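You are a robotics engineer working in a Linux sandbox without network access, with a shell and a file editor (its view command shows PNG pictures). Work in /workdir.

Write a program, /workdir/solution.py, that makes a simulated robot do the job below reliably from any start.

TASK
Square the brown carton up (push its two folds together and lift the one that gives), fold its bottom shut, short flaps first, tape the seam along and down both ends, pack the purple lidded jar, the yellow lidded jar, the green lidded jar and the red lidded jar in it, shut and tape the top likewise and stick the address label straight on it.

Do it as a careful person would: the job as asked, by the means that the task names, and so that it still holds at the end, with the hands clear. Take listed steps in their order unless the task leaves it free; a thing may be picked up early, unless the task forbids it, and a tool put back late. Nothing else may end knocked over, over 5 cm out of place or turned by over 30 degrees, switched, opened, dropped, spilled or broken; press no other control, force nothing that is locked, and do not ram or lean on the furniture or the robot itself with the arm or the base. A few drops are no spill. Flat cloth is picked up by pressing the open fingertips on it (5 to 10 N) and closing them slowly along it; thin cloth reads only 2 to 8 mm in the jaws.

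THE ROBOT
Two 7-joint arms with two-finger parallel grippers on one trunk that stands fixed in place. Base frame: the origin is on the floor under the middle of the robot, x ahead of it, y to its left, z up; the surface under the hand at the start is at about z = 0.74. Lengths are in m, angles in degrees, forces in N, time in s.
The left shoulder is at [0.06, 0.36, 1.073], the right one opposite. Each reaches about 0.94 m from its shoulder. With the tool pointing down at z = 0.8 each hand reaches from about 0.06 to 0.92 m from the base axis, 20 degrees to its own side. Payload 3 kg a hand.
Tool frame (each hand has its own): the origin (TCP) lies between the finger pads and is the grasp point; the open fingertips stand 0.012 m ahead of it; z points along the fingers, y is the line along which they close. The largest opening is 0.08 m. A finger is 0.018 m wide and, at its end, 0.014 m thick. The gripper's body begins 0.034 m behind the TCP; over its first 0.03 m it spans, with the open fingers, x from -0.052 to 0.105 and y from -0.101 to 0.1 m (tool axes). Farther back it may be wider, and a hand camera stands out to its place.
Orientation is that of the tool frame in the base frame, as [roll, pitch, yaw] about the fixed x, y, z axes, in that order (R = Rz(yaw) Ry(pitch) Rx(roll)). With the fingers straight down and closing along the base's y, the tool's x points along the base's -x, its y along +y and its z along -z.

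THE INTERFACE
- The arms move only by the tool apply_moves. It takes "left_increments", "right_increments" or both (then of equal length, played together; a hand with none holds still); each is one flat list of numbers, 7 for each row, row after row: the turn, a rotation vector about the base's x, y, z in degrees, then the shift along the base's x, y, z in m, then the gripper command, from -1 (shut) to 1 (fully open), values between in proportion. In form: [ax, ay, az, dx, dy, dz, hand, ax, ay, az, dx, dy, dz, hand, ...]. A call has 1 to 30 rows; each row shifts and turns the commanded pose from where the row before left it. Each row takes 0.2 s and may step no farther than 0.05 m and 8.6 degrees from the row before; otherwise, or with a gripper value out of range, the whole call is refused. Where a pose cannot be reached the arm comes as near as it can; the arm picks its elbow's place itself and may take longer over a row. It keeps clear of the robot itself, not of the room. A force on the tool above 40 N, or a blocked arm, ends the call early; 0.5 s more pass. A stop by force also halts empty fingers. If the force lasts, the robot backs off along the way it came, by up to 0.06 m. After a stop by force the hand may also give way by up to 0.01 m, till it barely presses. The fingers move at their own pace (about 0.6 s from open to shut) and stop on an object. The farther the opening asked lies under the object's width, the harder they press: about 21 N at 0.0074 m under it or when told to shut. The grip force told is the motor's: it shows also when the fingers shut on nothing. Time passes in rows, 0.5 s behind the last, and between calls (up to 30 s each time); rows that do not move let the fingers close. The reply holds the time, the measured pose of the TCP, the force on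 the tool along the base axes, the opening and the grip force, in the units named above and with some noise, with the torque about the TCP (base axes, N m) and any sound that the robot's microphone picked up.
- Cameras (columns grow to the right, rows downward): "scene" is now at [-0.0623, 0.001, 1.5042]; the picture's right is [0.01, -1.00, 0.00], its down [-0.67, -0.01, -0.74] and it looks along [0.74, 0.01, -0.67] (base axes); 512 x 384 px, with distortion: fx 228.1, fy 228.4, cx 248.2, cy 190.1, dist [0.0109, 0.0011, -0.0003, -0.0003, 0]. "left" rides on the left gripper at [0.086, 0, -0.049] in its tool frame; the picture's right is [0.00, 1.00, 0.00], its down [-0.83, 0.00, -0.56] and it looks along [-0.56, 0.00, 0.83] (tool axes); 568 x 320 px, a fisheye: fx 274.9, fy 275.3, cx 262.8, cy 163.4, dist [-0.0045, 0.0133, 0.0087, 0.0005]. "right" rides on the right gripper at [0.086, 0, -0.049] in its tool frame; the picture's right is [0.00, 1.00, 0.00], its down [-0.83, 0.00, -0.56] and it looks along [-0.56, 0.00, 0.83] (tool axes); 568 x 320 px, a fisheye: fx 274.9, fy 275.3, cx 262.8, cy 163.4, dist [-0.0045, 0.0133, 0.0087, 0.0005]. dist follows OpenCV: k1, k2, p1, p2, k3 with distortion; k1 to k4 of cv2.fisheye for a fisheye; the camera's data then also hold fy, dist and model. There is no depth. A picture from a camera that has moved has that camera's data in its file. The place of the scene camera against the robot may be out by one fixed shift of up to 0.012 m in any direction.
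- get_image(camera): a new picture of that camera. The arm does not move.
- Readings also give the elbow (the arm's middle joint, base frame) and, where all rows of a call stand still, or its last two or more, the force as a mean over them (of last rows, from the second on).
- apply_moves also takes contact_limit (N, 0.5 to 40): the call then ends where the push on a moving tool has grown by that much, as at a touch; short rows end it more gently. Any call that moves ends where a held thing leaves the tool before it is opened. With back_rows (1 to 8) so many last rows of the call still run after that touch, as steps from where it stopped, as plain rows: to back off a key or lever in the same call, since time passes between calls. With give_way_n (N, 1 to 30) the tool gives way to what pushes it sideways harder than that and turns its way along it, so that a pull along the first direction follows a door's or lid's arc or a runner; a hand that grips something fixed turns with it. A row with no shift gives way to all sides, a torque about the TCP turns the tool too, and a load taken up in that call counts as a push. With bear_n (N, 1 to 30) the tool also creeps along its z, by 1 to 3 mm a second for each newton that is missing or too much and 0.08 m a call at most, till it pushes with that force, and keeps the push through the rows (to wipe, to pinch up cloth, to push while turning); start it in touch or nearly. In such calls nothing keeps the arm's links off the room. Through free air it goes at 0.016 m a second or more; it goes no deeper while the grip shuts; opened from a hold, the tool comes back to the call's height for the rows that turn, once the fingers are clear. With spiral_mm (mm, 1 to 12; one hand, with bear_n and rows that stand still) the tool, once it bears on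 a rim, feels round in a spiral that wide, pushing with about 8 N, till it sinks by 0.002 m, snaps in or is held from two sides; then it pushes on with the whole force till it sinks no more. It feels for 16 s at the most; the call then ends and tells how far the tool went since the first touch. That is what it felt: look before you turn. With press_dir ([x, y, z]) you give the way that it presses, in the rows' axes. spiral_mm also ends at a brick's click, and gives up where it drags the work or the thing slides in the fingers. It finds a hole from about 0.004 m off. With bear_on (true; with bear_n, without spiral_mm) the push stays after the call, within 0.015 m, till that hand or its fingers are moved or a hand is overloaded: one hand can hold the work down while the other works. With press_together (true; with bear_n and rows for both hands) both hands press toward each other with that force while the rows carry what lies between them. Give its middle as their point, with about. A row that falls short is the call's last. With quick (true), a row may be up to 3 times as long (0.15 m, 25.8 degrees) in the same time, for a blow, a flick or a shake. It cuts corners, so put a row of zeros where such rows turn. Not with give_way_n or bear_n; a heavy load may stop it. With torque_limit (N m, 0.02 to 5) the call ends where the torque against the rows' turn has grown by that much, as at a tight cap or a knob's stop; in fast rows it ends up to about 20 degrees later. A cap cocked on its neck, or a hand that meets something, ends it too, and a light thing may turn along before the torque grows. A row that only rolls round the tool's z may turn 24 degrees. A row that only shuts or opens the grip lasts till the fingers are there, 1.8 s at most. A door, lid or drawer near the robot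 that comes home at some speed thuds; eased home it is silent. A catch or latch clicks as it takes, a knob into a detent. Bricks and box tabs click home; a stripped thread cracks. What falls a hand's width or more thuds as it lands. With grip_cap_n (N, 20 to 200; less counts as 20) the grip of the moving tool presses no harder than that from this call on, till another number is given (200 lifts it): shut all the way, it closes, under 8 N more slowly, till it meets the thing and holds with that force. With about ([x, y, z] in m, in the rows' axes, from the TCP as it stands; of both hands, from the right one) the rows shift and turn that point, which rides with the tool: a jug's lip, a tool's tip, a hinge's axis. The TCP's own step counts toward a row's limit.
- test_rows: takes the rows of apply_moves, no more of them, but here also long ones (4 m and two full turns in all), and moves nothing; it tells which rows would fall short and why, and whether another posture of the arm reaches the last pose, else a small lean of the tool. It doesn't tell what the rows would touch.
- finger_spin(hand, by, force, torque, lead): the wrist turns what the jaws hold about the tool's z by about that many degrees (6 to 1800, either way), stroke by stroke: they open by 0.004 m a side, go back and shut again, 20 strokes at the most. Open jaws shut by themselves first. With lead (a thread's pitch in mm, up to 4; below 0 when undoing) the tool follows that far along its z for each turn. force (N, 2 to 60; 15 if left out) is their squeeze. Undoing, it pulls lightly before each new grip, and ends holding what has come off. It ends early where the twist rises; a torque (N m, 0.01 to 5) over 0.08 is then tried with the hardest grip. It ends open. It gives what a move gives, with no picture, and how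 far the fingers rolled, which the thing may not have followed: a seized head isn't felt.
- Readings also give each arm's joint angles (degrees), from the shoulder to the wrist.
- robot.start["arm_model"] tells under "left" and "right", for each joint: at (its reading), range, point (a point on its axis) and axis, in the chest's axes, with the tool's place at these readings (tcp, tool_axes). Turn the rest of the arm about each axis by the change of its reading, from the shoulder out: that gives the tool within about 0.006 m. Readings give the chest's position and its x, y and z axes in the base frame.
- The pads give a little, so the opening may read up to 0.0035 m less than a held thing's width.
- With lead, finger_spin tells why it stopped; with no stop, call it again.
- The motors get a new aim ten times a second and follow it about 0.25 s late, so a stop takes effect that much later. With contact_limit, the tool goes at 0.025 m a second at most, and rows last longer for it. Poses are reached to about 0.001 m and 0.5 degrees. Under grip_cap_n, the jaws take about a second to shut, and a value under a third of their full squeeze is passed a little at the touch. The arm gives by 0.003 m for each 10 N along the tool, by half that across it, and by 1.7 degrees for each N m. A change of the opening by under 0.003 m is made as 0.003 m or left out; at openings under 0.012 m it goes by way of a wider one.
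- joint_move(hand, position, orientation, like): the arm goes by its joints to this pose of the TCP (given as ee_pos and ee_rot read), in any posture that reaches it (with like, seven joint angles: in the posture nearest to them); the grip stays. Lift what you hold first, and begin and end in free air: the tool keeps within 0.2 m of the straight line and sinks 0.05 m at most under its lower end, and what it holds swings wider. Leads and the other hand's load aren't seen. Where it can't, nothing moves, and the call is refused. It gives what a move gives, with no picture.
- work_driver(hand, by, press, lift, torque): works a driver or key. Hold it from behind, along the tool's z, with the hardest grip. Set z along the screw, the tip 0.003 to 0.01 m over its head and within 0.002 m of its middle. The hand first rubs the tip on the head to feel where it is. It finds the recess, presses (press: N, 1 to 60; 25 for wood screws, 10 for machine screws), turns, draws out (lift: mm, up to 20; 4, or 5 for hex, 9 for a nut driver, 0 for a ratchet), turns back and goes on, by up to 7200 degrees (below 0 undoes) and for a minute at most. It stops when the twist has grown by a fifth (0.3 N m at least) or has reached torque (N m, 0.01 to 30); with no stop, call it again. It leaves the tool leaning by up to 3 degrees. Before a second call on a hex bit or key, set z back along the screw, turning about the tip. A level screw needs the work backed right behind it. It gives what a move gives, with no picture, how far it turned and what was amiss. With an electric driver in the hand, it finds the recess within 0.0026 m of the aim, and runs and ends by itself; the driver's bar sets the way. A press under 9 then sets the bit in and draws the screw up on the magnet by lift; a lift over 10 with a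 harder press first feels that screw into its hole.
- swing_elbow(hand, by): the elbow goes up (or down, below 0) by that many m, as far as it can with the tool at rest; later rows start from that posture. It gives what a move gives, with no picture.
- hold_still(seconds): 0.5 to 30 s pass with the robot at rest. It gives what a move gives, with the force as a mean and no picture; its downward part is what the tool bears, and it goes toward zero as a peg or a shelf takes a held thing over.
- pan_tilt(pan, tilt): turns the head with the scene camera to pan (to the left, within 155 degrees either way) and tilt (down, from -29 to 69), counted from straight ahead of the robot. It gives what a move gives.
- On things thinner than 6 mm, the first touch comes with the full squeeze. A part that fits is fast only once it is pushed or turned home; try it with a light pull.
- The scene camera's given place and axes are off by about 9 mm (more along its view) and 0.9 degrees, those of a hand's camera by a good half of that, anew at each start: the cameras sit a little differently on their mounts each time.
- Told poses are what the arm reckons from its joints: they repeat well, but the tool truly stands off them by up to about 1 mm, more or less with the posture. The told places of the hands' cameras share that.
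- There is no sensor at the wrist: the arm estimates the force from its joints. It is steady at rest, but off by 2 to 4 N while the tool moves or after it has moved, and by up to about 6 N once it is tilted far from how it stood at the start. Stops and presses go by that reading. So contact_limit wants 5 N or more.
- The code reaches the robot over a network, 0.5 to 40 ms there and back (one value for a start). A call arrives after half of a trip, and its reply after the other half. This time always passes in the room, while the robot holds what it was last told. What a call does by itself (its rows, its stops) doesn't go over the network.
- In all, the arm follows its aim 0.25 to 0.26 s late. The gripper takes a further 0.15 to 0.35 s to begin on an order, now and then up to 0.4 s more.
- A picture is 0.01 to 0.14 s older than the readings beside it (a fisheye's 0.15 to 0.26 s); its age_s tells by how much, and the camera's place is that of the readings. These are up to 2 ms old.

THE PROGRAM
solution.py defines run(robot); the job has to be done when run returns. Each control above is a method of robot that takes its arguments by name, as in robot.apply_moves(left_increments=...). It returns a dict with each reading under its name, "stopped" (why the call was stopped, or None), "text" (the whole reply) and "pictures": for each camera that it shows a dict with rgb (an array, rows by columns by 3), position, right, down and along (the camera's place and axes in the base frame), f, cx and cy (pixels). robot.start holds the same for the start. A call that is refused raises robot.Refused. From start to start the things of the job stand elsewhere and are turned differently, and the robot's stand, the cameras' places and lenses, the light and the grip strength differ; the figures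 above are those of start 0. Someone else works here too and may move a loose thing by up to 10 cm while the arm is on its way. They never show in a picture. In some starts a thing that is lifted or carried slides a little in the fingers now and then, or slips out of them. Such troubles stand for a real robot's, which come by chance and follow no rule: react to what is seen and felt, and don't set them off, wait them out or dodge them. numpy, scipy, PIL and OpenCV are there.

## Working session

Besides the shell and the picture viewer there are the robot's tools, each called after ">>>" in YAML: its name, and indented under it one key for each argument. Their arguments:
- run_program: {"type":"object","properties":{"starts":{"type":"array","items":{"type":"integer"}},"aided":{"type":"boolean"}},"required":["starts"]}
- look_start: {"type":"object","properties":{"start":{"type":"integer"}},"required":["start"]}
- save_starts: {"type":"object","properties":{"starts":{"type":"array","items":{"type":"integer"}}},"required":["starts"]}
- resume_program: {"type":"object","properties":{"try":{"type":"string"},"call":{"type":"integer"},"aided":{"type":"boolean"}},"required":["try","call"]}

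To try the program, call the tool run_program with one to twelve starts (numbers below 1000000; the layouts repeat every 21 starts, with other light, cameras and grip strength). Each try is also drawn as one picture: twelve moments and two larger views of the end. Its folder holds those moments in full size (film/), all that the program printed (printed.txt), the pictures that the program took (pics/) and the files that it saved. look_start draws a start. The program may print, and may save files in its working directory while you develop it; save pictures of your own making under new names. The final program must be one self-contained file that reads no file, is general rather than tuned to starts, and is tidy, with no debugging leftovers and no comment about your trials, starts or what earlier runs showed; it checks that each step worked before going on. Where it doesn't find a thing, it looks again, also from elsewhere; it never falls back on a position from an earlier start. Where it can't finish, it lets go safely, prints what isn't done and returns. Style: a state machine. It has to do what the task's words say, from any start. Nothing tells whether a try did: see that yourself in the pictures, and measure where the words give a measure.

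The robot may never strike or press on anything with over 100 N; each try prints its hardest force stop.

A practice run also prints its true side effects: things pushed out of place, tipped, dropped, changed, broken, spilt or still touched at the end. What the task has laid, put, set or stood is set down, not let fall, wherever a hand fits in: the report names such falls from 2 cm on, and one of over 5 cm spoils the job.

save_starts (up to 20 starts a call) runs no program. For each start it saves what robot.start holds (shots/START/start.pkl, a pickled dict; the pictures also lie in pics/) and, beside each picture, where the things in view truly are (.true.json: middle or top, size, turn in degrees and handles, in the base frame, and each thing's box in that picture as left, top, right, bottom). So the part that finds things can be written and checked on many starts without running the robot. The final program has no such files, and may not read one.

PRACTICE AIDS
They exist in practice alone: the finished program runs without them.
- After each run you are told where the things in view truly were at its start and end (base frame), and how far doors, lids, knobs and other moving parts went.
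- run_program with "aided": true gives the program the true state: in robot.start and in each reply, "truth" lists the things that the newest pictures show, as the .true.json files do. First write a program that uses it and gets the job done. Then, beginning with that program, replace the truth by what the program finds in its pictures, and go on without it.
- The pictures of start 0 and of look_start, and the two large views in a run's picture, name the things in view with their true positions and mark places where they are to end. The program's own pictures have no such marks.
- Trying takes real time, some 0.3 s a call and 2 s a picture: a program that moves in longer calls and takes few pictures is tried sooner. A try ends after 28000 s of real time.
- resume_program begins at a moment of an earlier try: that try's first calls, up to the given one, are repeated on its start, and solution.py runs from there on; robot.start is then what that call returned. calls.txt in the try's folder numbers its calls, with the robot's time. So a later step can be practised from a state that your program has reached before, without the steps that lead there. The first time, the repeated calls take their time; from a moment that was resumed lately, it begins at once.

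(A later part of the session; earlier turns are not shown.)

View /workdir/runs/044_start0/film.png

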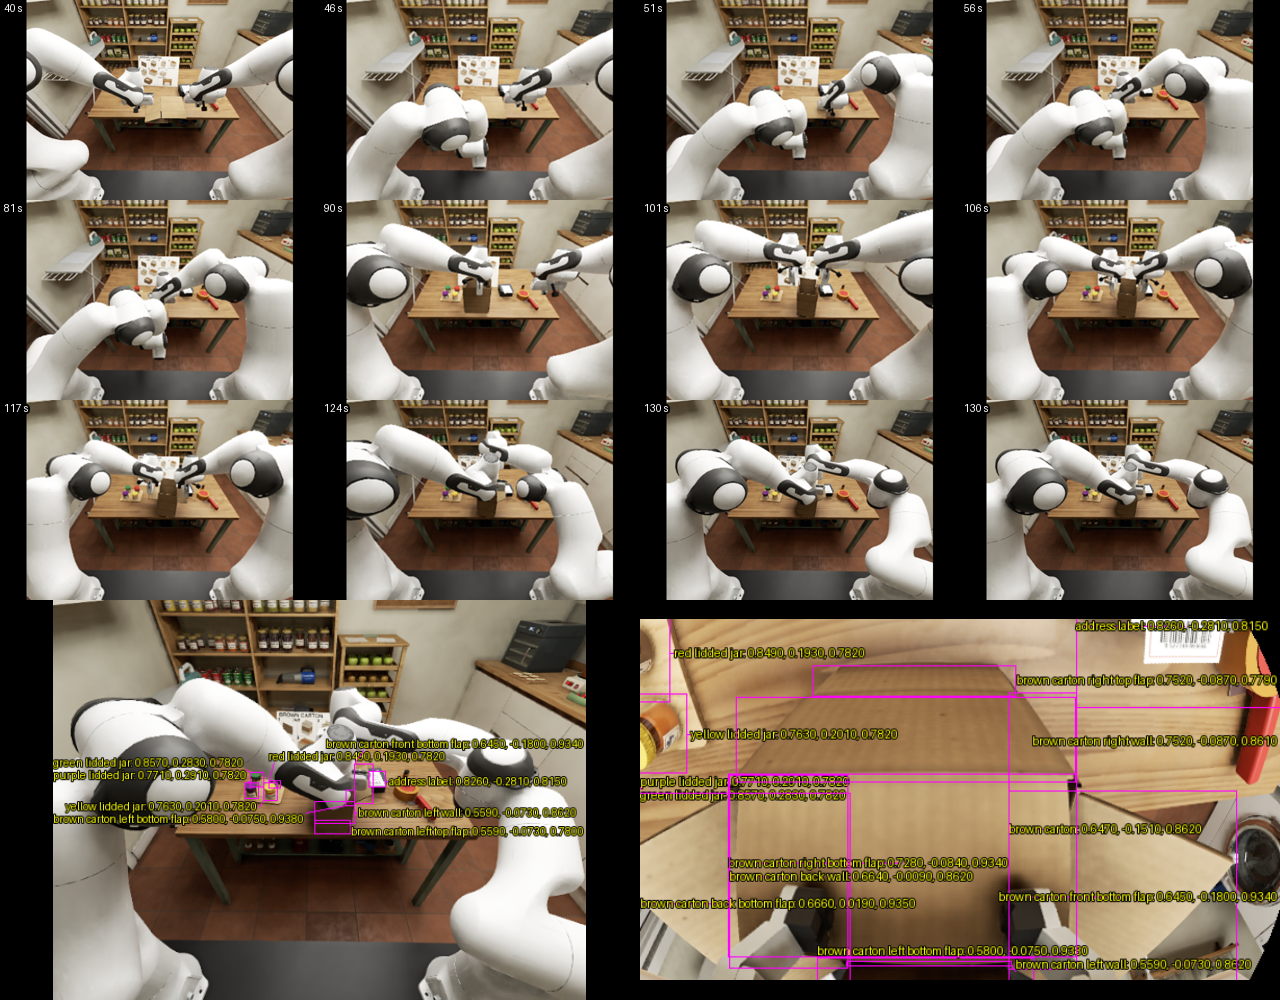

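```bash
cd /workdir && wc -l src/*.py tools/* exp/* && cat src/a_base.py
```

```text
   245 src/a_base.py
     5 src/b_see.py
   406 src/c_job.py
   253 src/dev.py
    64 tools/aik.py
    18 tools/build.py
    43 tools/kin.py
     4 tools/last.sh
   179 tools/lib0.py
     2 tools/log.sh
     3 tools/logp.py
     3 tools/mk.sh
    15 tools/mont.py
    13 tools/starts.py
     2 tools/tlog.sh
    16 tools/views.py
    15 exp/e1.py
    23 exp/e10.py
    22 exp/e11.py
    14 exp/e12.py
    17 exp/e13.py
    17 exp/e14.py
    35 exp/e15.py
    32 exp/e16.py
    39 exp/e17.py
    26 exp/e18.py
    11 exp/e19.py
    14 exp/e2.py
    23 exp/e20.py
    20 exp/e21.py
    14 exp/e22.py
    15 exp/e23.py
    25 exp/e3.py
    16 exp/e4.py
    33 exp/e5.py
    33 exp/e6.py
    31 exp/e7.py
    15 exp/e8.py
    18 exp/e9.py
     9 exp/ends.py
    20 exp/f1.py
    41 exp/t1.py
    20 exp/t2.py
    16 exp/t3.py
    16 exp/t4.py
    16 exp/t5.py
    26 exp/t6.py
    27 exp/tl.py
  1970 total
"""Erects a flat carton, tapes its bottom, packs four jars, tapes its top and labels it."""
import math

import cv2
import numpy as np
from scipy.optimize import least_squares
from scipy.spatial.transform import Rotation

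# ---------------------------------------------------------------- geometry

X, Y, Z = np.eye(3)
HANDS = ("left", "right")
SIDE = {"left": 1, "right": -1}
OPEN, SHUT = 1.0, -1.0

TABLE = 0.74            # height of the table top
TIP = 0.012             # the fingertips stand this far ahead of the TCP
FINGER_HALF = 0.009     # half the width of a finger
FINGER_THICK = 0.014
WRIST = 0.207           # from the TCP to the wrist
UPRIGHT_REACH = 0.788   # from the shoulder, with the fingers straight down
SHOULDER = {h: np.array([0.06, SIDE[h] * 0.36, 1.073]) for h in HANDS}


def vec(*values):
    return np.array(values, float)


def unit(v):
    return np.asarray(v, float) / np.linalg.norm(v)


def sind(angle):
    return math.sin(math.radians(angle))


def cosd(angle):
    return math.cos(math.radians(angle))


def rot(axis, angle):
    return Rotation.from_rotvec(unit(axis) * math.radians(angle)).as_matrix()


def heading(angle):
    return vec(cosd(angle), sind(angle), 0)


def level(point, z):
    return vec(point[0], point[1], z)


def frame(z, x):
    """Tool orientation with the fingers along z and the camera toward x."""
    z = unit(z)
    x = unit(x - z * np.dot(x, z))
    return np.column_stack([x, np.cross(z, x), z])


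def leaning(outward, lean):
    """Fingers down, with the hand leaning to the side that its camera is on."""
    return frame(-Z * cosd(lean) - outward * sind(lean), outward)


def of(hand, value):
    """A hand's value out of a pair for left and right, or the one value that both share."""
    return value if np.isscalar(value) else value[HANDS.index(hand)]


def opening(gap):
    """The gripper command for a gap between the fingers."""
    return gap / 0.04 - 1


DOWN = frame(-Z, -X)


class Setback(Exception):
    """A step did not have its effect."""


# ---------------------------------------------------------------- arms


class Arms:
    """Moves the hands through waypoints (position, orientation, grip); None keeps a value."""

    def __init__(self, robot):
        self.robot = robot
        self.reading = dict(robot.start)
        self.aim = {h: self.pose(h) for h in HANDS}
        self.grip = {h: float(np.clip(opening(self.gap(h)), SHUT, OPEN)) for h in HANDS}
        self.sounds = []

    def pose(self, hand):
        turn = Rotation.from_euler("xyz", self.reading[hand + "_ee_rot"], degrees=True)
        return vec(*self.reading[hand + "_ee_pos"]), turn.as_matrix()

    def force(self, hand):
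        return vec(*self.reading[hand + "_wrist_force"])

    def torque(self, hand):
        return vec(*self.reading[hand + "_wrist_torque"])

    def gap(self, hand):
        return self.reading[hand + "_finger_gap"]

    def call(self, control, **arguments):
        reply = getattr(self.robot, control)(**arguments)
        self.reading.update(reply)
        self.sounds += [line for line in reply["text"].splitlines() if line.startswith("heard")]
        return reply

    def heard(self, sound):
        return any(sound in line for line in self.sounds)

    def wait(self, seconds):
        self.call("hold_still", seconds=seconds)

    def go(self, left=None, right=None, step=0.04, turn=7.0, **options):
        """Returns True if the hands got through, False if a contact stopped them."""
        paths = {h: [w] if isinstance(w, tuple) else w for h, w in zip(HANDS, (left, right)) if w}
        rows, ends = self._rows(paths, step, turn)
        count = len(next(iter(rows.values())))
        for first in range(0, count, 30):
            part = {h + "_increments": np.ravel(rows[h][first:first + 30]).tolist() for h in rows}
            reply = self.call("apply_moves", **part, **options)
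            short = [h for h in rows for line in reply["text"].splitlines()
                     if line.startswith(h) and "reach" in line]
            for h in rows:
                self.grip[h] = rows[h][min(first + 30, count) - 1][6]
            if reply["stopped"] or short:
                for h in rows:
                    self.aim[h] = self.pose(h)
                if reply["stopped"] and "contact_limit" in options:
                    return False
                raise Setback(reply["stopped"] or f"the {short[0]} hand fell short of its aim")
        for h in rows:
            self.aim[h] = ends[h][:2]
        return True

    def _rows(self, paths, step, turn):
        rows = {h: [] for h in paths}
        now = {h: (*self.aim[h], self.grip[h]) for h in paths}
        for i in range(max(map(len, paths.values()))):
            legs, count = {}, 1
            for h, path in paths.items():
                given = (path[i] if i < len(path) else ()) + (None,) * 3
                goal = tuple(old if new is None else new for old, new in zip(now[h], given))
                shift = goal[0] - now[h][0]
                spin = Rotation.from_matrix(goal[1] @ now[h][1].T).as_rotvec(degrees=True)
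                count = max(count, math.ceil(np.linalg.norm(shift) / step - 1e-6),
                            math.ceil(np.linalg.norm(spin) / turn - 1e-6))
                legs[h], now[h] = (spin, shift), goal
            for h, (spin, shift) in legs.items():
                rows[h] += [[*(spin / count), *(shift / count), float(now[h][2])]] * count
        return rows, now

    def move(self, hand, path, **options):
        return self.go(**{hand: path}, **options)

    def both(self, path_of, **options):
        return self.go(**{h: path_of(h) for h in HANDS}, **options)

    def shifted(self, hand, by):
        return (self.aim[hand][0] + by,)

    def set_grip(self, hand, grip):
        self.move(hand, [(None, None, grip)] * 4)

    def swing(self, hand, position, orientation, like):
        """Goes by the joints, into the posture nearest to `like`."""
        angles = Rotation.from_matrix(orientation).as_euler("xyz", degrees=True)
        reply = self.call("joint_move", hand=hand, position=position.tolist(),
                          orientation=angles.tolist(), like=list(like))
        self.aim[hand] = self.pose(hand) if reply["stopped"] else (position, orientation)
        if reply["stopped"]:
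            raise Setback(reply["stopped"])


# ---------------------------------------------------------------- the things

CARD = 0.0036           # thickness of the board
HALF_LENGTH = 0.0968    # from the carton's middle to a short flap's hinge
HALF_WIDTH = 0.0718     # from the carton's middle to a long flap's hinge
WALL = 0.101
FLAP = 0.07
LONG_FLAP = {"left": "left", "right": "right"}      # the flaps that each hand works
SHORT_FLAP = {"left": "near", "right": "far"}


class Flat:
    """The carton on its side; the middle of its lowest long wall is at `middle`."""

    def __init__(self, middle, yaw, angle=2.0):
        self.middle, self.yaw, self.angle = level(middle, 0), yaw, angle
        self.turn = rot(Z, yaw)

    def at(self, x, y, z):
        """x runs along the tube from the bottom flaps to the top flaps, y toward the left fold."""
        return self.middle + self.turn @ vec(x, y, z)


class Carton:
    """The standing carton: u runs along its seam, away from the robot, and v to the left of it."""

    def __init__(self, middle, yaw, upright, skew=0.0, flaps=None):
        self.yaw, self.upright, self.skew = yaw, upright, skew
        self.lid = level(middle, TABLE + WALL + CARD + (0 if upright else 0.0687))
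        self.u, self.v = heading(yaw), heading(yaw + 90)
        self.flaps = dict(flaps or {"left": 0.0, "right": 0.0, "near": 0.0, "far": 0.0})

    def at(self, u, v, z):
        """A point measured from the middle of the shut upper face."""
        return self.lid + u * self.u + v * self.v + z * Z

    def hinge(self, flap):
        """The middle of an upper flap's hinge, and the way outward from its wall."""
        outward = {"left": self.v, "right": -self.v, "far": self.u, "near": -self.u}[flap]
        if flap in ("left", "right"):
            return self.lid + HALF_WIDTH * outward - CARD / 2 * Z, outward
        return self.lid + HALF_LENGTH * outward - 1.5 * CARD * Z, outward

    def on_flap(self, flap, angle, radius, face, lean, clear=0.0):
        """Fingertip on the outer (+1) or inner (-1) face of a flap; angles count inward from upright."""
        hinge, outward = self.hinge(flap)
        along = cosd(angle) * Z - sind(angle) * outward
        normal = cosd(angle) * outward + sind(angle) * Z
        tool = leaning(outward, lean)
        return hinge + radius * along + face * (0.011 + clear) * normal - 0.003 * tool[:, 2], tool

    def at_rim(self, flap, angle, lap, lean, clear=0.0):
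        """The finger's side against the free edge of a splayed flap, its tip `lap` below that edge."""
        hinge, outward = self.hinge(flap)
        tool = leaning(outward, lean)
        rim = hinge + FLAP * (cosd(angle) * Z - sind(angle) * outward)
        return rim + (FINGER_HALF + 0.0015 + clear) * tool[:, 0] + (lap - TIP) * tool[:, 2], tool


GUN_HOLD = vec(-0.048, -0.017, -0.003)      # points of the tape gun, from its middle, as it lies
GUN_ROLLER = vec(0.141, -0.050, 0.0)
ROLLER_RADIUS = 0.0125
JAR_RADIUS, JAR_HEIGHT, JAR_TOP = 0.026, 0.064, 0.814
JARS = ("purple", "yellow", "green", "red")
LABEL_LENGTH, LABEL_WIDTH = 0.114, 0.076
```

```bash
cd /workdir && cat src/c_job.py
```

```text
# ---------------------------------------------------------------- the job

WORK_YAW = -6.0         # the seam's heading: both ends of it are then in reach of the tape gun
WORK_Y = -0.075
WORK_INSET = 0.095      # from the table's front edge to the standing carton's middle
OVERHEAD = 1.05         # the TCP clears all things at this height
GUN_DROOP = 16.0        # the gun sags in the fingers by this angle when it is lifted

AT_WALL = HALF_LENGTH + CARD / 2 + ROLLER_RADIUS    # where the roller touches an end wall
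JAR_PINCH = 0.008       # the fingers take this much of a lid, so that the hand stays above the carton's rim
JAR_PLACES = ((-0.04, -0.031), (-0.04, 0.031), (0.033, -0.031), (0.033, 0.031))

PINCH_POSTURE = (65, 54, -7, 116, -118, 80, 84)
CLASP_POSTURE = {"left": (10, 52, 12, 86, 61, 62, -130), "right": (-11, 33, 21, 121, 90, 43, -148)}
PLAIN_POSTURE = {"left": (-20, 15, 0, 110, 0, 55, -20), "right": (10, 15, 0, 110, 0, 55, 10)}


class Job:
    def __init__(self, robot):
        self.arms = Arms(robot)
        self.eyes = Eyes(self.arms)
        self.state = "survey"
        self.edge = self.flat = self.carton = None
        self.gun = self.label = self.gun_hold = None
        self.jars, self.packed = {}, []

    def work(self):
        while self.state != "done":
            self.state = self.step()

    def step(self):
        return getattr(self, self.state)()

    # ---- looking

    def survey(self):
        self.arms.both(lambda h: (vec(0.58, SIDE[h] * 0.2 - 0.03, OVERHEAD), DOWN, OPEN))
        self.edge = self.eyes.table_edge()
        self.flat = self.eyes.flat()
        return "draw_near"

    def hover(self):
        """Raises both hands beside the standing carton, their cameras toward it, and finds it."""
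        carton, arms = self.carton, self.arms
        height = carton.lid[2] + 0.14
        arms.both(lambda h: (level(arms.aim[h][0], max(height, arms.aim[h][0][2])),))
        arms.both(lambda h: (carton.at(-0.03, SIDE[h] * 0.09, 0.14), leaning(SIDE[h] * carton.v, 5), OPEN))
        self.carton = self.eyes.carton(carton)
        return self.carton

    # ---- squaring up

    def draw_near(self):
        """Slides the flat carton square to the table's edge, till its bottom flaps overhang it."""
        arms = self.arms
        goal = Flat(vec(self.edge + 0.06, 0, 0), 0.0)
        for _ in range(4):
            flat = self.flat
            if np.linalg.norm(flat.middle - goal.middle) < 0.012 and abs(flat.yaw) < 4:
                return "square_up"
            spot = (-0.01, -0.085)
            arms.go(right=[(flat.at(*spot, 0.85), flat.turn @ DOWN, OPEN), (flat.at(*spot, 0.775),)])
            arms.go(right=(flat.at(*spot, 0.758),), step=0.005)
            arms.go(right=(goal.at(*spot, 0.758), DOWN), step=0.015, turn=3)
            arms.go(right=[(goal.at(*spot, 0.8),), (goal.at(-0.06, -0.2, 0.95),)],
                    left=[(), (goal.at(-0.06, 0.08, 0.95), DOWN)])
            self.flat = self.eyes.flat(goal)
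        raise Setback("the flat carton does not follow the fingers")

    def square_up(self):
        """Pushes the two folds together and lifts the right one, which gives."""
        arms, flat = self.arms, self.flat

        def left_tip(lean, squeeze):
            tool = flat.turn @ rot(X, -lean) @ DOWN
            return flat.at(0, 0.1237 - squeeze, TABLE - 0.0002) - tool @ vec(0, FINGER_THICK, TIP), tool

        def right_tip(angle, squeeze):
            height = TABLE + TIP + 0.0005 + 0.14 * (sind(angle) - 0.035)
            return flat.at(0, -0.109 - 0.14 * cosd(angle) + squeeze, height), flat.turn @ DOWN

        arms.go(left=(flat.at(0, 0.125, 0.8), flat.turn @ DOWN, SHUT),
                right=(flat.at(0, -0.265, 0.8), flat.turn @ DOWN, SHUT))
        arms.go(left=(flat.at(0, 0.12, 0.762),), right=(flat.at(0, -0.26, 0.762),), step=0.02)
        arms.go(left=(flat.at(0, 0.12, 0.7515),), right=(flat.at(0, -0.26, 0.7525),), step=0.004)
        squeeze = 0.0
        for _ in range(12):
            arms.go(left=left_tip(0, squeeze), right=right_tip(2, squeeze), step=0.004)
            push = (arms.force("left") - arms.force("right")) @ flat.turn[:, 1] / 2
            if push > 26:
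                break
            squeeze += min(0.005, (29 - push) / 4000)
        for angle, lean, share in ((6, 0, 1), (12, 0, 1), (20, 0, 0.8), (30, 12, 0.5), (42, 19, 0.4), (55, 24, 0.35)):
            arms.go(left=left_tip(lean, squeeze * share), right=right_tip(angle, squeeze * share), step=0.005, turn=2)
        arms.wait(3)
        arms.go(right=[right_tip(angle, 0) for angle in (50, 40, 30, 22)], step=0.01)
        arms.go(left=arms.shifted("left", flat.turn @ vec(0, 0.02, 0.01)),
                right=arms.shifted("right", flat.turn @ vec(0, -0.03, 0)))
        arms.go(left=(flat.at(-0.12, 0.12, 0.92), DOWN), right=(flat.at(-0.1, -0.28, 0.92), DOWN))
        self.flat = self.eyes.flat(flat)
        if self.flat.angle < 14:
            raise Setback("the carton has stayed flat")
        return "crease"

    def crease(self):
        """Holds the carton by its lowest flap and bends its walls past square, so that they stay square."""
        arms, flat = self.arms, self.flat
        tool = flat.turn @ frame(X, Y)
        pinch = flat.at(-0.1055, -0.015, TABLE + CARD / 2)
        back = -flat.turn[:, 0]
        arms.go(left=(vec(0.45, 0.1, 0.92), DOWN, opening(0.016)))
        arms.swing("left", pinch + 0.06 * back + 0.03 * Z, tool, PINCH_POSTURE)
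        arms.go(left=(pinch + 0.04 * back,))
        arms.go(left=(pinch,), step=0.015)
        arms.set_grip("left", SHUT)

        def on_wall(angle):
            if angle < 90:
                return (flat.at(-0.02, -0.112 - 0.14 * cosd(angle), 0.754 + max(0.0, 0.14 * sind(angle) - 0.025)),)
            return (flat.at(-0.02, -0.110 - 0.11 * cosd(angle), 0.754 + 0.11 * sind(angle) + (angle - 90) / 20000),)

        arms.go(right=[(flat.at(-0.02, -0.27, 0.85), flat.turn @ DOWN, SHUT), (flat.at(-0.02, -0.26, 0.775),)])
        arms.go(right=[on_wall(angle) for angle in (20, 30, 42, 55, 70, 85, 100, 112, 125, 132)], step=0.015)
        arms.wait(25)
        arms.go(right=[on_wall(angle) for angle in (120, 100, 80, 70)] + [(vec(0.55, -0.44, 1.0), DOWN)], step=0.03)
        return "upend"

    def upend(self):
        """Stands the carton, bottom up, on the work spot."""
        arms, flat = self.arms, self.flat
        pinch, tool = arms.aim["left"]
        ahead, across = flat.turn[:, 0], flat.turn[:, 1]
        arms.go(left=[(pinch + 0.06 * sind(a) * ahead + (0.04 + 0.226 * sind(a)) * Z, rot(across, a) @ tool)
                      for a in range(0, 91, 15)])
        carton = Carton(vec(self.edge + WORK_INSET, WORK_Y, 0), WORK_YAW, upright=False)
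        tool = frame(-Z, -carton.u)
        arms.go(left=(carton.at(0.015, -HALF_WIDTH, 0.072), tool))
        arms.go(left=(carton.at(0.015, -HALF_WIDTH, 0.0572),), step=0.005)
        arms.set_grip("left", opening(0.028))
        self.carton = carton
        self.hover()
        return "splay_long"

    # ---- flaps

    def press_flaps(self, flaps, angles, radius, face, lean, grip, step=0.015):
        """Takes both hands' fingertips along with their flaps; a pair gives left's and right's value."""
        self.arms.both(lambda h: [self.carton.on_flap(flaps[h], of(h, a), radius, face, of(h, lean)) + (grip,)
                                  for a in angles], step=step)

    def over_flaps(self, goal_of, grip):
        """Brings both hands over their goals beside the flaps and lowers them."""
        height = self.carton.lid[2] + 0.11
        self.arms.both(lambda h: (level(goal_of(h)[0], height), goal_of(h)[1], grip))
        self.arms.both(goal_of, step=0.02)

    def bend_out(self, flaps, lean, farthest):
        self.over_flaps(lambda h: self.carton.on_flap(flaps[h], 0, 0.055, -1, of(h, lean), 0.005), SHUT)
        for angle, share in ((-20, 0.75), (-45, 0.25), (-70, 0), (-90, 0)):
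            self.press_flaps(flaps, (angle + 10, angle), 0.052, -1, share * vec(*lean), SHUT)
        self.press_flaps(flaps, [(vec(*farthest) - 90) / 2, farthest], 0.052, -1, 0, SHUT)
        self.arms.wait(8)
        self.press_flaps(flaps, (-90, -70, -45), 0.052, -1, 0, SHUT, step=0.02)
        self.hover()

    def splay_long(self):
        """Bends the long flaps outward, out of the way of the short ones and of the hand that packs."""
        upright = self.carton.upright
        self.bend_out(LONG_FLAP, (20, 20), (-118, -118) if upright else (-90, -90))
        return "splay_short" if upright else "fold_short"

    def splay_short(self):
        self.bend_out(SHORT_FLAP, (20, 8), (-125, -102))
        return "take_jar"

    def catch(self, flap, lean):
        """The path on which a finger comes from outside against a splayed flap's edge and raises it."""
        return [self.carton.at_rim(flap, angle, lap, lean)
                for angle, lap in ((-85, 0.04), (-66, 0.034), (-55, 0.031), (-42, 0.027), (-30, 0.023), (-15, 0.018))]

    def raise_short(self):
        carton, lean = self.carton, (20, -3)
        self.over_flaps(lambda h: carton.at_rim(SHORT_FLAP[h], -85, 0.04, of(h, lean), 0.007), SHUT)
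        self.arms.both(lambda h: self.catch(SHORT_FLAP[h], of(h, lean)), step=0.01)
        self.press_flaps(SHORT_FLAP, (0, 20, 35, 50), 0.052, 1, (20, 8), SHUT, step=0.01)
        self.arms.wait(3)
        self.press_flaps(SHORT_FLAP, (30, 10, -10), 0.055, 1, (20, 5), SHUT)
        self.hover()
        return "fold_short"

    def fold_short(self):
        lean, grip = (20, 6), opening(0.06)
        self.over_flaps(lambda h: self.carton.on_flap(SHORT_FLAP[h], min(0, self.carton.flaps[SHORT_FLAP[h]]),
                                                      0.057, 1, of(h, lean), 0.012), grip)
        for angles, radius in (((10, 20, 33), 0.052), ((45, 58, 70), 0.05), ((82,), 0.048), ((92, 100), 0.045)):
            self.press_flaps(SHORT_FLAP, angles, radius, 1, lean, grip, step=0.01)
        self.arms.wait(8)
        self.press_flaps(SHORT_FLAP, (75, 50), 0.05, 1, lean, grip, step=0.02)
        self.hover()
        return "fold_long"

    def fold_one(self, hand, most_lean):
        arms, carton, flap = self.arms, self.carton, LONG_FLAP[hand]
        start, tool = carton.at_rim(flap, -85, 0.04, 14, 0.007)
        arms.move(hand, (level(start, carton.lid[2] + 0.08), tool, SHUT))
        arms.move(hand, (start,), step=0.02)
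        arms.move(hand, self.catch(flap, 14), step=0.01)
        for angle, radius, share in ((0, 0.055, 0.4), (24, 0.05, 0.6), (36, 0.05, 0.72), (50, 0.048, 0.86),
                                     (65, 0.046, 1), (80, 0.045, 1), (90, 0.045, 1)):
            arms.move(hand, carton.on_flap(flap, angle, radius, 1, share * most_lean), step=0.008)

    def fold_long(self):
        """One hand holds both short flaps down while the other folds a long one onto them."""
        arms, carton = self.arms, self.carton
        tool = leaning(-carton.v, 3)
        arms.go(left=(carton.at(0, 0.16, 0.12),), right=(carton.at(0, -0.052, 0.08), tool, OPEN))
        arms.go(right=(carton.at(0, -0.052, 0.001),), step=0.008)
        self.fold_one("left", 38)
        arms.go(right=(carton.at(0, -0.072, 0.07),))
        self.fold_one("right", 34)
        arms.wait(10)
        self.press_flaps(LONG_FLAP, (70, 50), 0.045, 1, 34, SHUT, step=0.02)
        self.hover()
        return "hold_shut"

    # ---- taping

    def press_down(self, hand, force, most):
        """Lowers a hand that is about to touch till it bears down with that force."""
        arms = self.arms
        rest, depth = arms.force(hand)[2], 0.0
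        while depth < most:
            missing = force - (arms.force(hand)[2] - rest)
            if missing < 2:
                return
            stride = min(0.008, missing / 1800)
            depth += stride
            arms.move(hand, arms.shifted(hand, -stride * Z), step=0.004)
        raise Setback("nothing is under the hand")

    def hold_shut(self):
        arms, carton = self.arms, self.carton
        tool = leaning(-carton.u, 20)
        arms.go(left=[(carton.at(-0.06, 0.05, 0.12), None, opening(0.05)), (carton.at(-0.06, 0, 0.07), tool)],
                right=[(carton.at(-0.03, -0.25, 0.14),), (level(vec(0.6, -0.42, 0), 1.0), DOWN)])
        arms.go(left=(carton.at(-0.06, 0, 0.02),), step=0.01)
        self.press_down("left", 20, 0.03)
        return "take_gun"

    def take_gun(self):
        arms = self.arms
        middle, yaw = self.gun = self.eyes.gun(self.gun)
        hold = level(middle, TABLE + 0.029) + rot(Z, yaw) @ GUN_HOLD
        tool = rot(Z, yaw) @ rot(Y, -GUN_DROOP) @ DOWN
        self.gun_hold = (hold, tool)
        arms.go(right=(hold + 0.08 * Z, tool, opening(0.05)))
        arms.go(right=(hold,), step=0.015)
        arms.set_grip("right", SHUT)
        arms.go(right=(hold + 0.25 * Z,), step=0.02)
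        return "tape_far_end"

    def roller_at(self, u, z, tilt, twist=0.0):
        """The tool's pose that has the gun's roller there on the seam, its handle tilted toward +u."""
        carton = self.carton
        gun = frame(-carton.v, -(Z * cosd(tilt) + carton.u * sind(tilt)))
        return carton.at(u, 0, z) + gun @ (GUN_HOLD - GUN_ROLLER), gun @ rot(Y, -GUN_DROOP) @ DOWN @ rot(Z, twist)

    def roll(self, *places, step=0.005):
        self.arms.go(right=[self.roller_at(*place) for place in places], step=step, turn=3)

    def tape_far_end(self):
        """Starts the tape on the far wall; twisting the handle in the jaws is what presses the roller on."""
        arms = self.arms
        twist = max(6.0, 17 - 1.1 * (arms.reading["right_gripper_force"] - 21))
        arms.go(right=(vec(0.65, -0.32, 1.12), self.roller_at(0, 0, 15)[1]))
        arms.go(right=[self.roller_at(AT_WALL + 0.02, 0.04, 5), self.roller_at(AT_WALL + 0.012, -0.05, 5)], step=0.03)
        for more in (0, 6):
            self.roll((AT_WALL - 0.003, -0.05, 5), (AT_WALL - 0.003, -0.05, 5, twist + more))
            arms.sounds.clear()
            self.roll((AT_WALL - 0.003, -0.002, 5, twist + more + 7))
            if arms.heard("rip"):
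                break
            self.roll((AT_WALL + 0.003, -0.002, 5), (AT_WALL + 0.003, -0.045, 5))
        else:
            raise Setback("the tape does not stick")
        self.roll((AT_WALL - 0.003, 0.016, 5), (AT_WALL - 0.005, 0.032, 5), (0.088, 0.032, 3))
        return "tape_seam"

    def tape_seam(self):
        arms, carton = self.arms, self.carton
        self.roll((0.088, 0.008, 3), step=0.003)
        self.roll((0.02, 0.008, 3))
        tool = leaning(carton.v, 40)
        rim = carton.at(0.02, 0.055, 0) - tool @ vec(FINGER_HALF, 0, TIP)
        arms.go(left=arms.shifted("left", 0.02 * Z), step=0.01)
        arms.go(left=[arms.shifted("left", 0.05 * Z), (carton.at(-0.1, 0.12, 0.08), rot(Z, -45) @ arms.aim["left"][1]),
                      (rim + 0.05 * Z + 0.04 * carton.v, tool), (rim + 0.008 * Z,)])
        self.press_down("left", 22, 0.035)
        self.roll((-0.02, 0.008, -4), (-0.06, 0.008, -15), (-0.094, 0.008, -28), step=0.006)
        return "tape_near_end"

    def tape_near_end(self):
        """Rolls down the near wall, pressing till the jaws just give, and breaks the tape off."""
        arms, carton = self.arms, self.carton
        self.roll((-0.106, 0.008, -42), (-AT_WALL - 0.003, 0.003, -60), (-AT_WALL - 0.003, -0.008, -78), step=0.008)
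        gap, force = arms.gap("right"), arms.force("right") @ carton.u
        for depth in np.arange(0.001, 0.014, 0.002):
            self.roll((depth - AT_WALL, -0.008, -78))
            if arms.gap("right") > gap + 0.0004 or force - arms.force("right") @ carton.u > 9:
                break
        self.roll((depth + 0.002 - AT_WALL, -0.052, -78))
        arms.sounds.clear()
        self.roll((-AT_WALL - 0.02, -0.052, -70), (-AT_WALL - 0.04, -0.03, -50), (-AT_WALL - 0.04, 0.07, -25), step=0.012)
        if not arms.heard("snap"):
            raise Setback("the tape has not parted")
        arms.go(left=arms.shifted("left", 0.02 * Z), step=0.01)
        arms.go(left=(carton.at(0, 0.16, 0.14), leaning(carton.v, 10)))
        return "return_gun"

    def return_gun(self):
        arms = self.arms
        hold, tool = self.gun_hold
        arms.go(right=(vec(0.6, -0.32, 1.12), self.roller_at(0, 0, 15)[1]))
        arms.go(right=(hold + 0.25 * Z, tool))
        arms.go(right=(hold + 0.03 * Z,))
        arms.go(right=(hold,), step=0.006)
        arms.set_grip("right", opening(0.05))
        arms.go(right=[(hold + 0.08 * Z,), (vec(0.6, -0.38, 1.0), DOWN)])
        self.eyes.gun(self.gun)
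        self.hover()
        return "fetch_label" if self.carton.upright else "turn_over"

    # ---- turning over

    def turn_over(self):
        """Clasps the long walls between both hands and rolls the carton onto its bottom."""
        arms, carton = self.arms, self.carton

        def clasp(height, yaw, roll, pitch, slack):
            """Both hands' poses; their fingertips grip only while they meet the wall nearly square."""
            across, poses = heading(yaw + 90), {}
            reach = HALF_WIDTH + CARD / 2 + TIP * cosd(pitch) + FINGER_HALF * abs(sind(pitch)) + slack
            for hand in HANDS:
                outward = SIDE[hand] * across
                tool = rot(across, roll) @ frame(-outward * cosd(pitch) - Z * sind(pitch), -Z)
                poses[hand] = (level(carton.lid, height) + reach * outward, tool)
            return poses

        def through(*stages, **options):
            arms.both(lambda h: [clasp(*stage)[h] for stage in stages], **options)

        yaw, low, high, squeeze = carton.yaw, 0.846, 0.93, -0.006
        rest = TABLE + carton.lid[2] - low + 0.002
        for hand in HANDS:
            arms.move(hand, (carton.at(-0.03, SIDE[hand] * 0.2, 0.14), leaning(-carton.u, 0), OPEN))
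            arms.swing(hand, *clasp(0.97, yaw, 0, 30, 0.08)[hand], CLASP_POSTURE[hand])
        through((high, yaw, 0, 20, 0.03), (low, yaw, 0, 11, 0.012))
        through((low, yaw, 0, 11, squeeze), step=0.004)
        through((low + 0.02, yaw, 0, 11, squeeze), step=0.006)
        through((high, yaw, 0, 8, squeeze), step=0.015, turn=3)
        through(*[(high, yaw, roll, 8 - 16 * roll / 180, squeeze) for roll in range(5, 181, 5)], turn=5.1)
        through((rest + 0.015, yaw, 180, -11, squeeze), step=0.015)
        through((rest, yaw, 180, -11, squeeze), step=0.004)
        through((rest, yaw, 180, -11, 0.01), step=0.004)
        through((rest + 0.03, yaw, 180, -30, 0.03), (rest + 0.16, yaw, 180, -35, 0.1))
        self.carton = carton = Carton(carton.lid, yaw, upright=True)
        for hand in HANDS:
            arms.swing(hand, carton.at(-0.03, SIDE[hand] * 0.2, 0.17), leaning(-carton.u, 0), PLAIN_POSTURE[hand])
        self.hover()
        return "splay_long"

    # ---- packing

    def take_jar(self):
        """Pinches the next jar by its lid; the hand tips forward where the jar is too far for it upright."""
        arms, colour = self.arms, JARS[len(self.packed)]
        arms.go(left=(vec(0.68, 0.24, 0.98), DOWN, OPEN), right=(vec(0.55, -0.33, 1.0), DOWN))
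        jar = self.eyes.jar(colour)
        away = level(jar - SHOULDER["left"], 0)
        tip = math.degrees(math.asin(np.clip((np.linalg.norm(away) - UPRIGHT_REACH) / WRIST, 0, 0.6)))
        tool = leaning(-unit(away), tip)
        hold = level(jar, JAR_TOP + TIP - JAR_PINCH)
        arms.go(left=(hold + 0.03 * Z, tool, opening(0.068)))
        arms.go(left=(hold,), step=0.01)
        arms.set_grip("left", SHUT)
        arms.go(left=(hold + 0.03 * Z,), step=0.01)
        arms.go(left=(level(hold - 0.03 * unit(away), 0.96),), step=0.025)
        self.jar_foot = tool.T @ (level(jar, JAR_TOP - JAR_HEIGHT) - hold)
        return "put_jar"

    def put_jar(self):
        arms, carton = self.arms, self.carton
        u, v = JAR_PLACES[len(self.packed)]
        tool = leaning(-np.sign(v) * carton.v, 0)
        place = level(carton.at(u, v, 0), TABLE + 2 * CARD) - tool @ self.jar_foot
        arms.go(left=(level(place, 0.96), tool), step=0.025)
        arms.go(left=(place + 0.03 * Z,), step=0.015)
        for h in (0.02, 0.012, 0.008, 0.004, 0.002, 0.0):
            arms.go(left=(place + h * Z,), step=0.004)
        arms.set_grip("left", opening(0.06))
        arms.go(left=(place + 0.05 * Z,), step=0.01)
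        self.packed.append(JARS[len(self.packed)])
        self.hover()
        return "take_jar" if len(self.packed) < len(JARS) else "raise_short"
```

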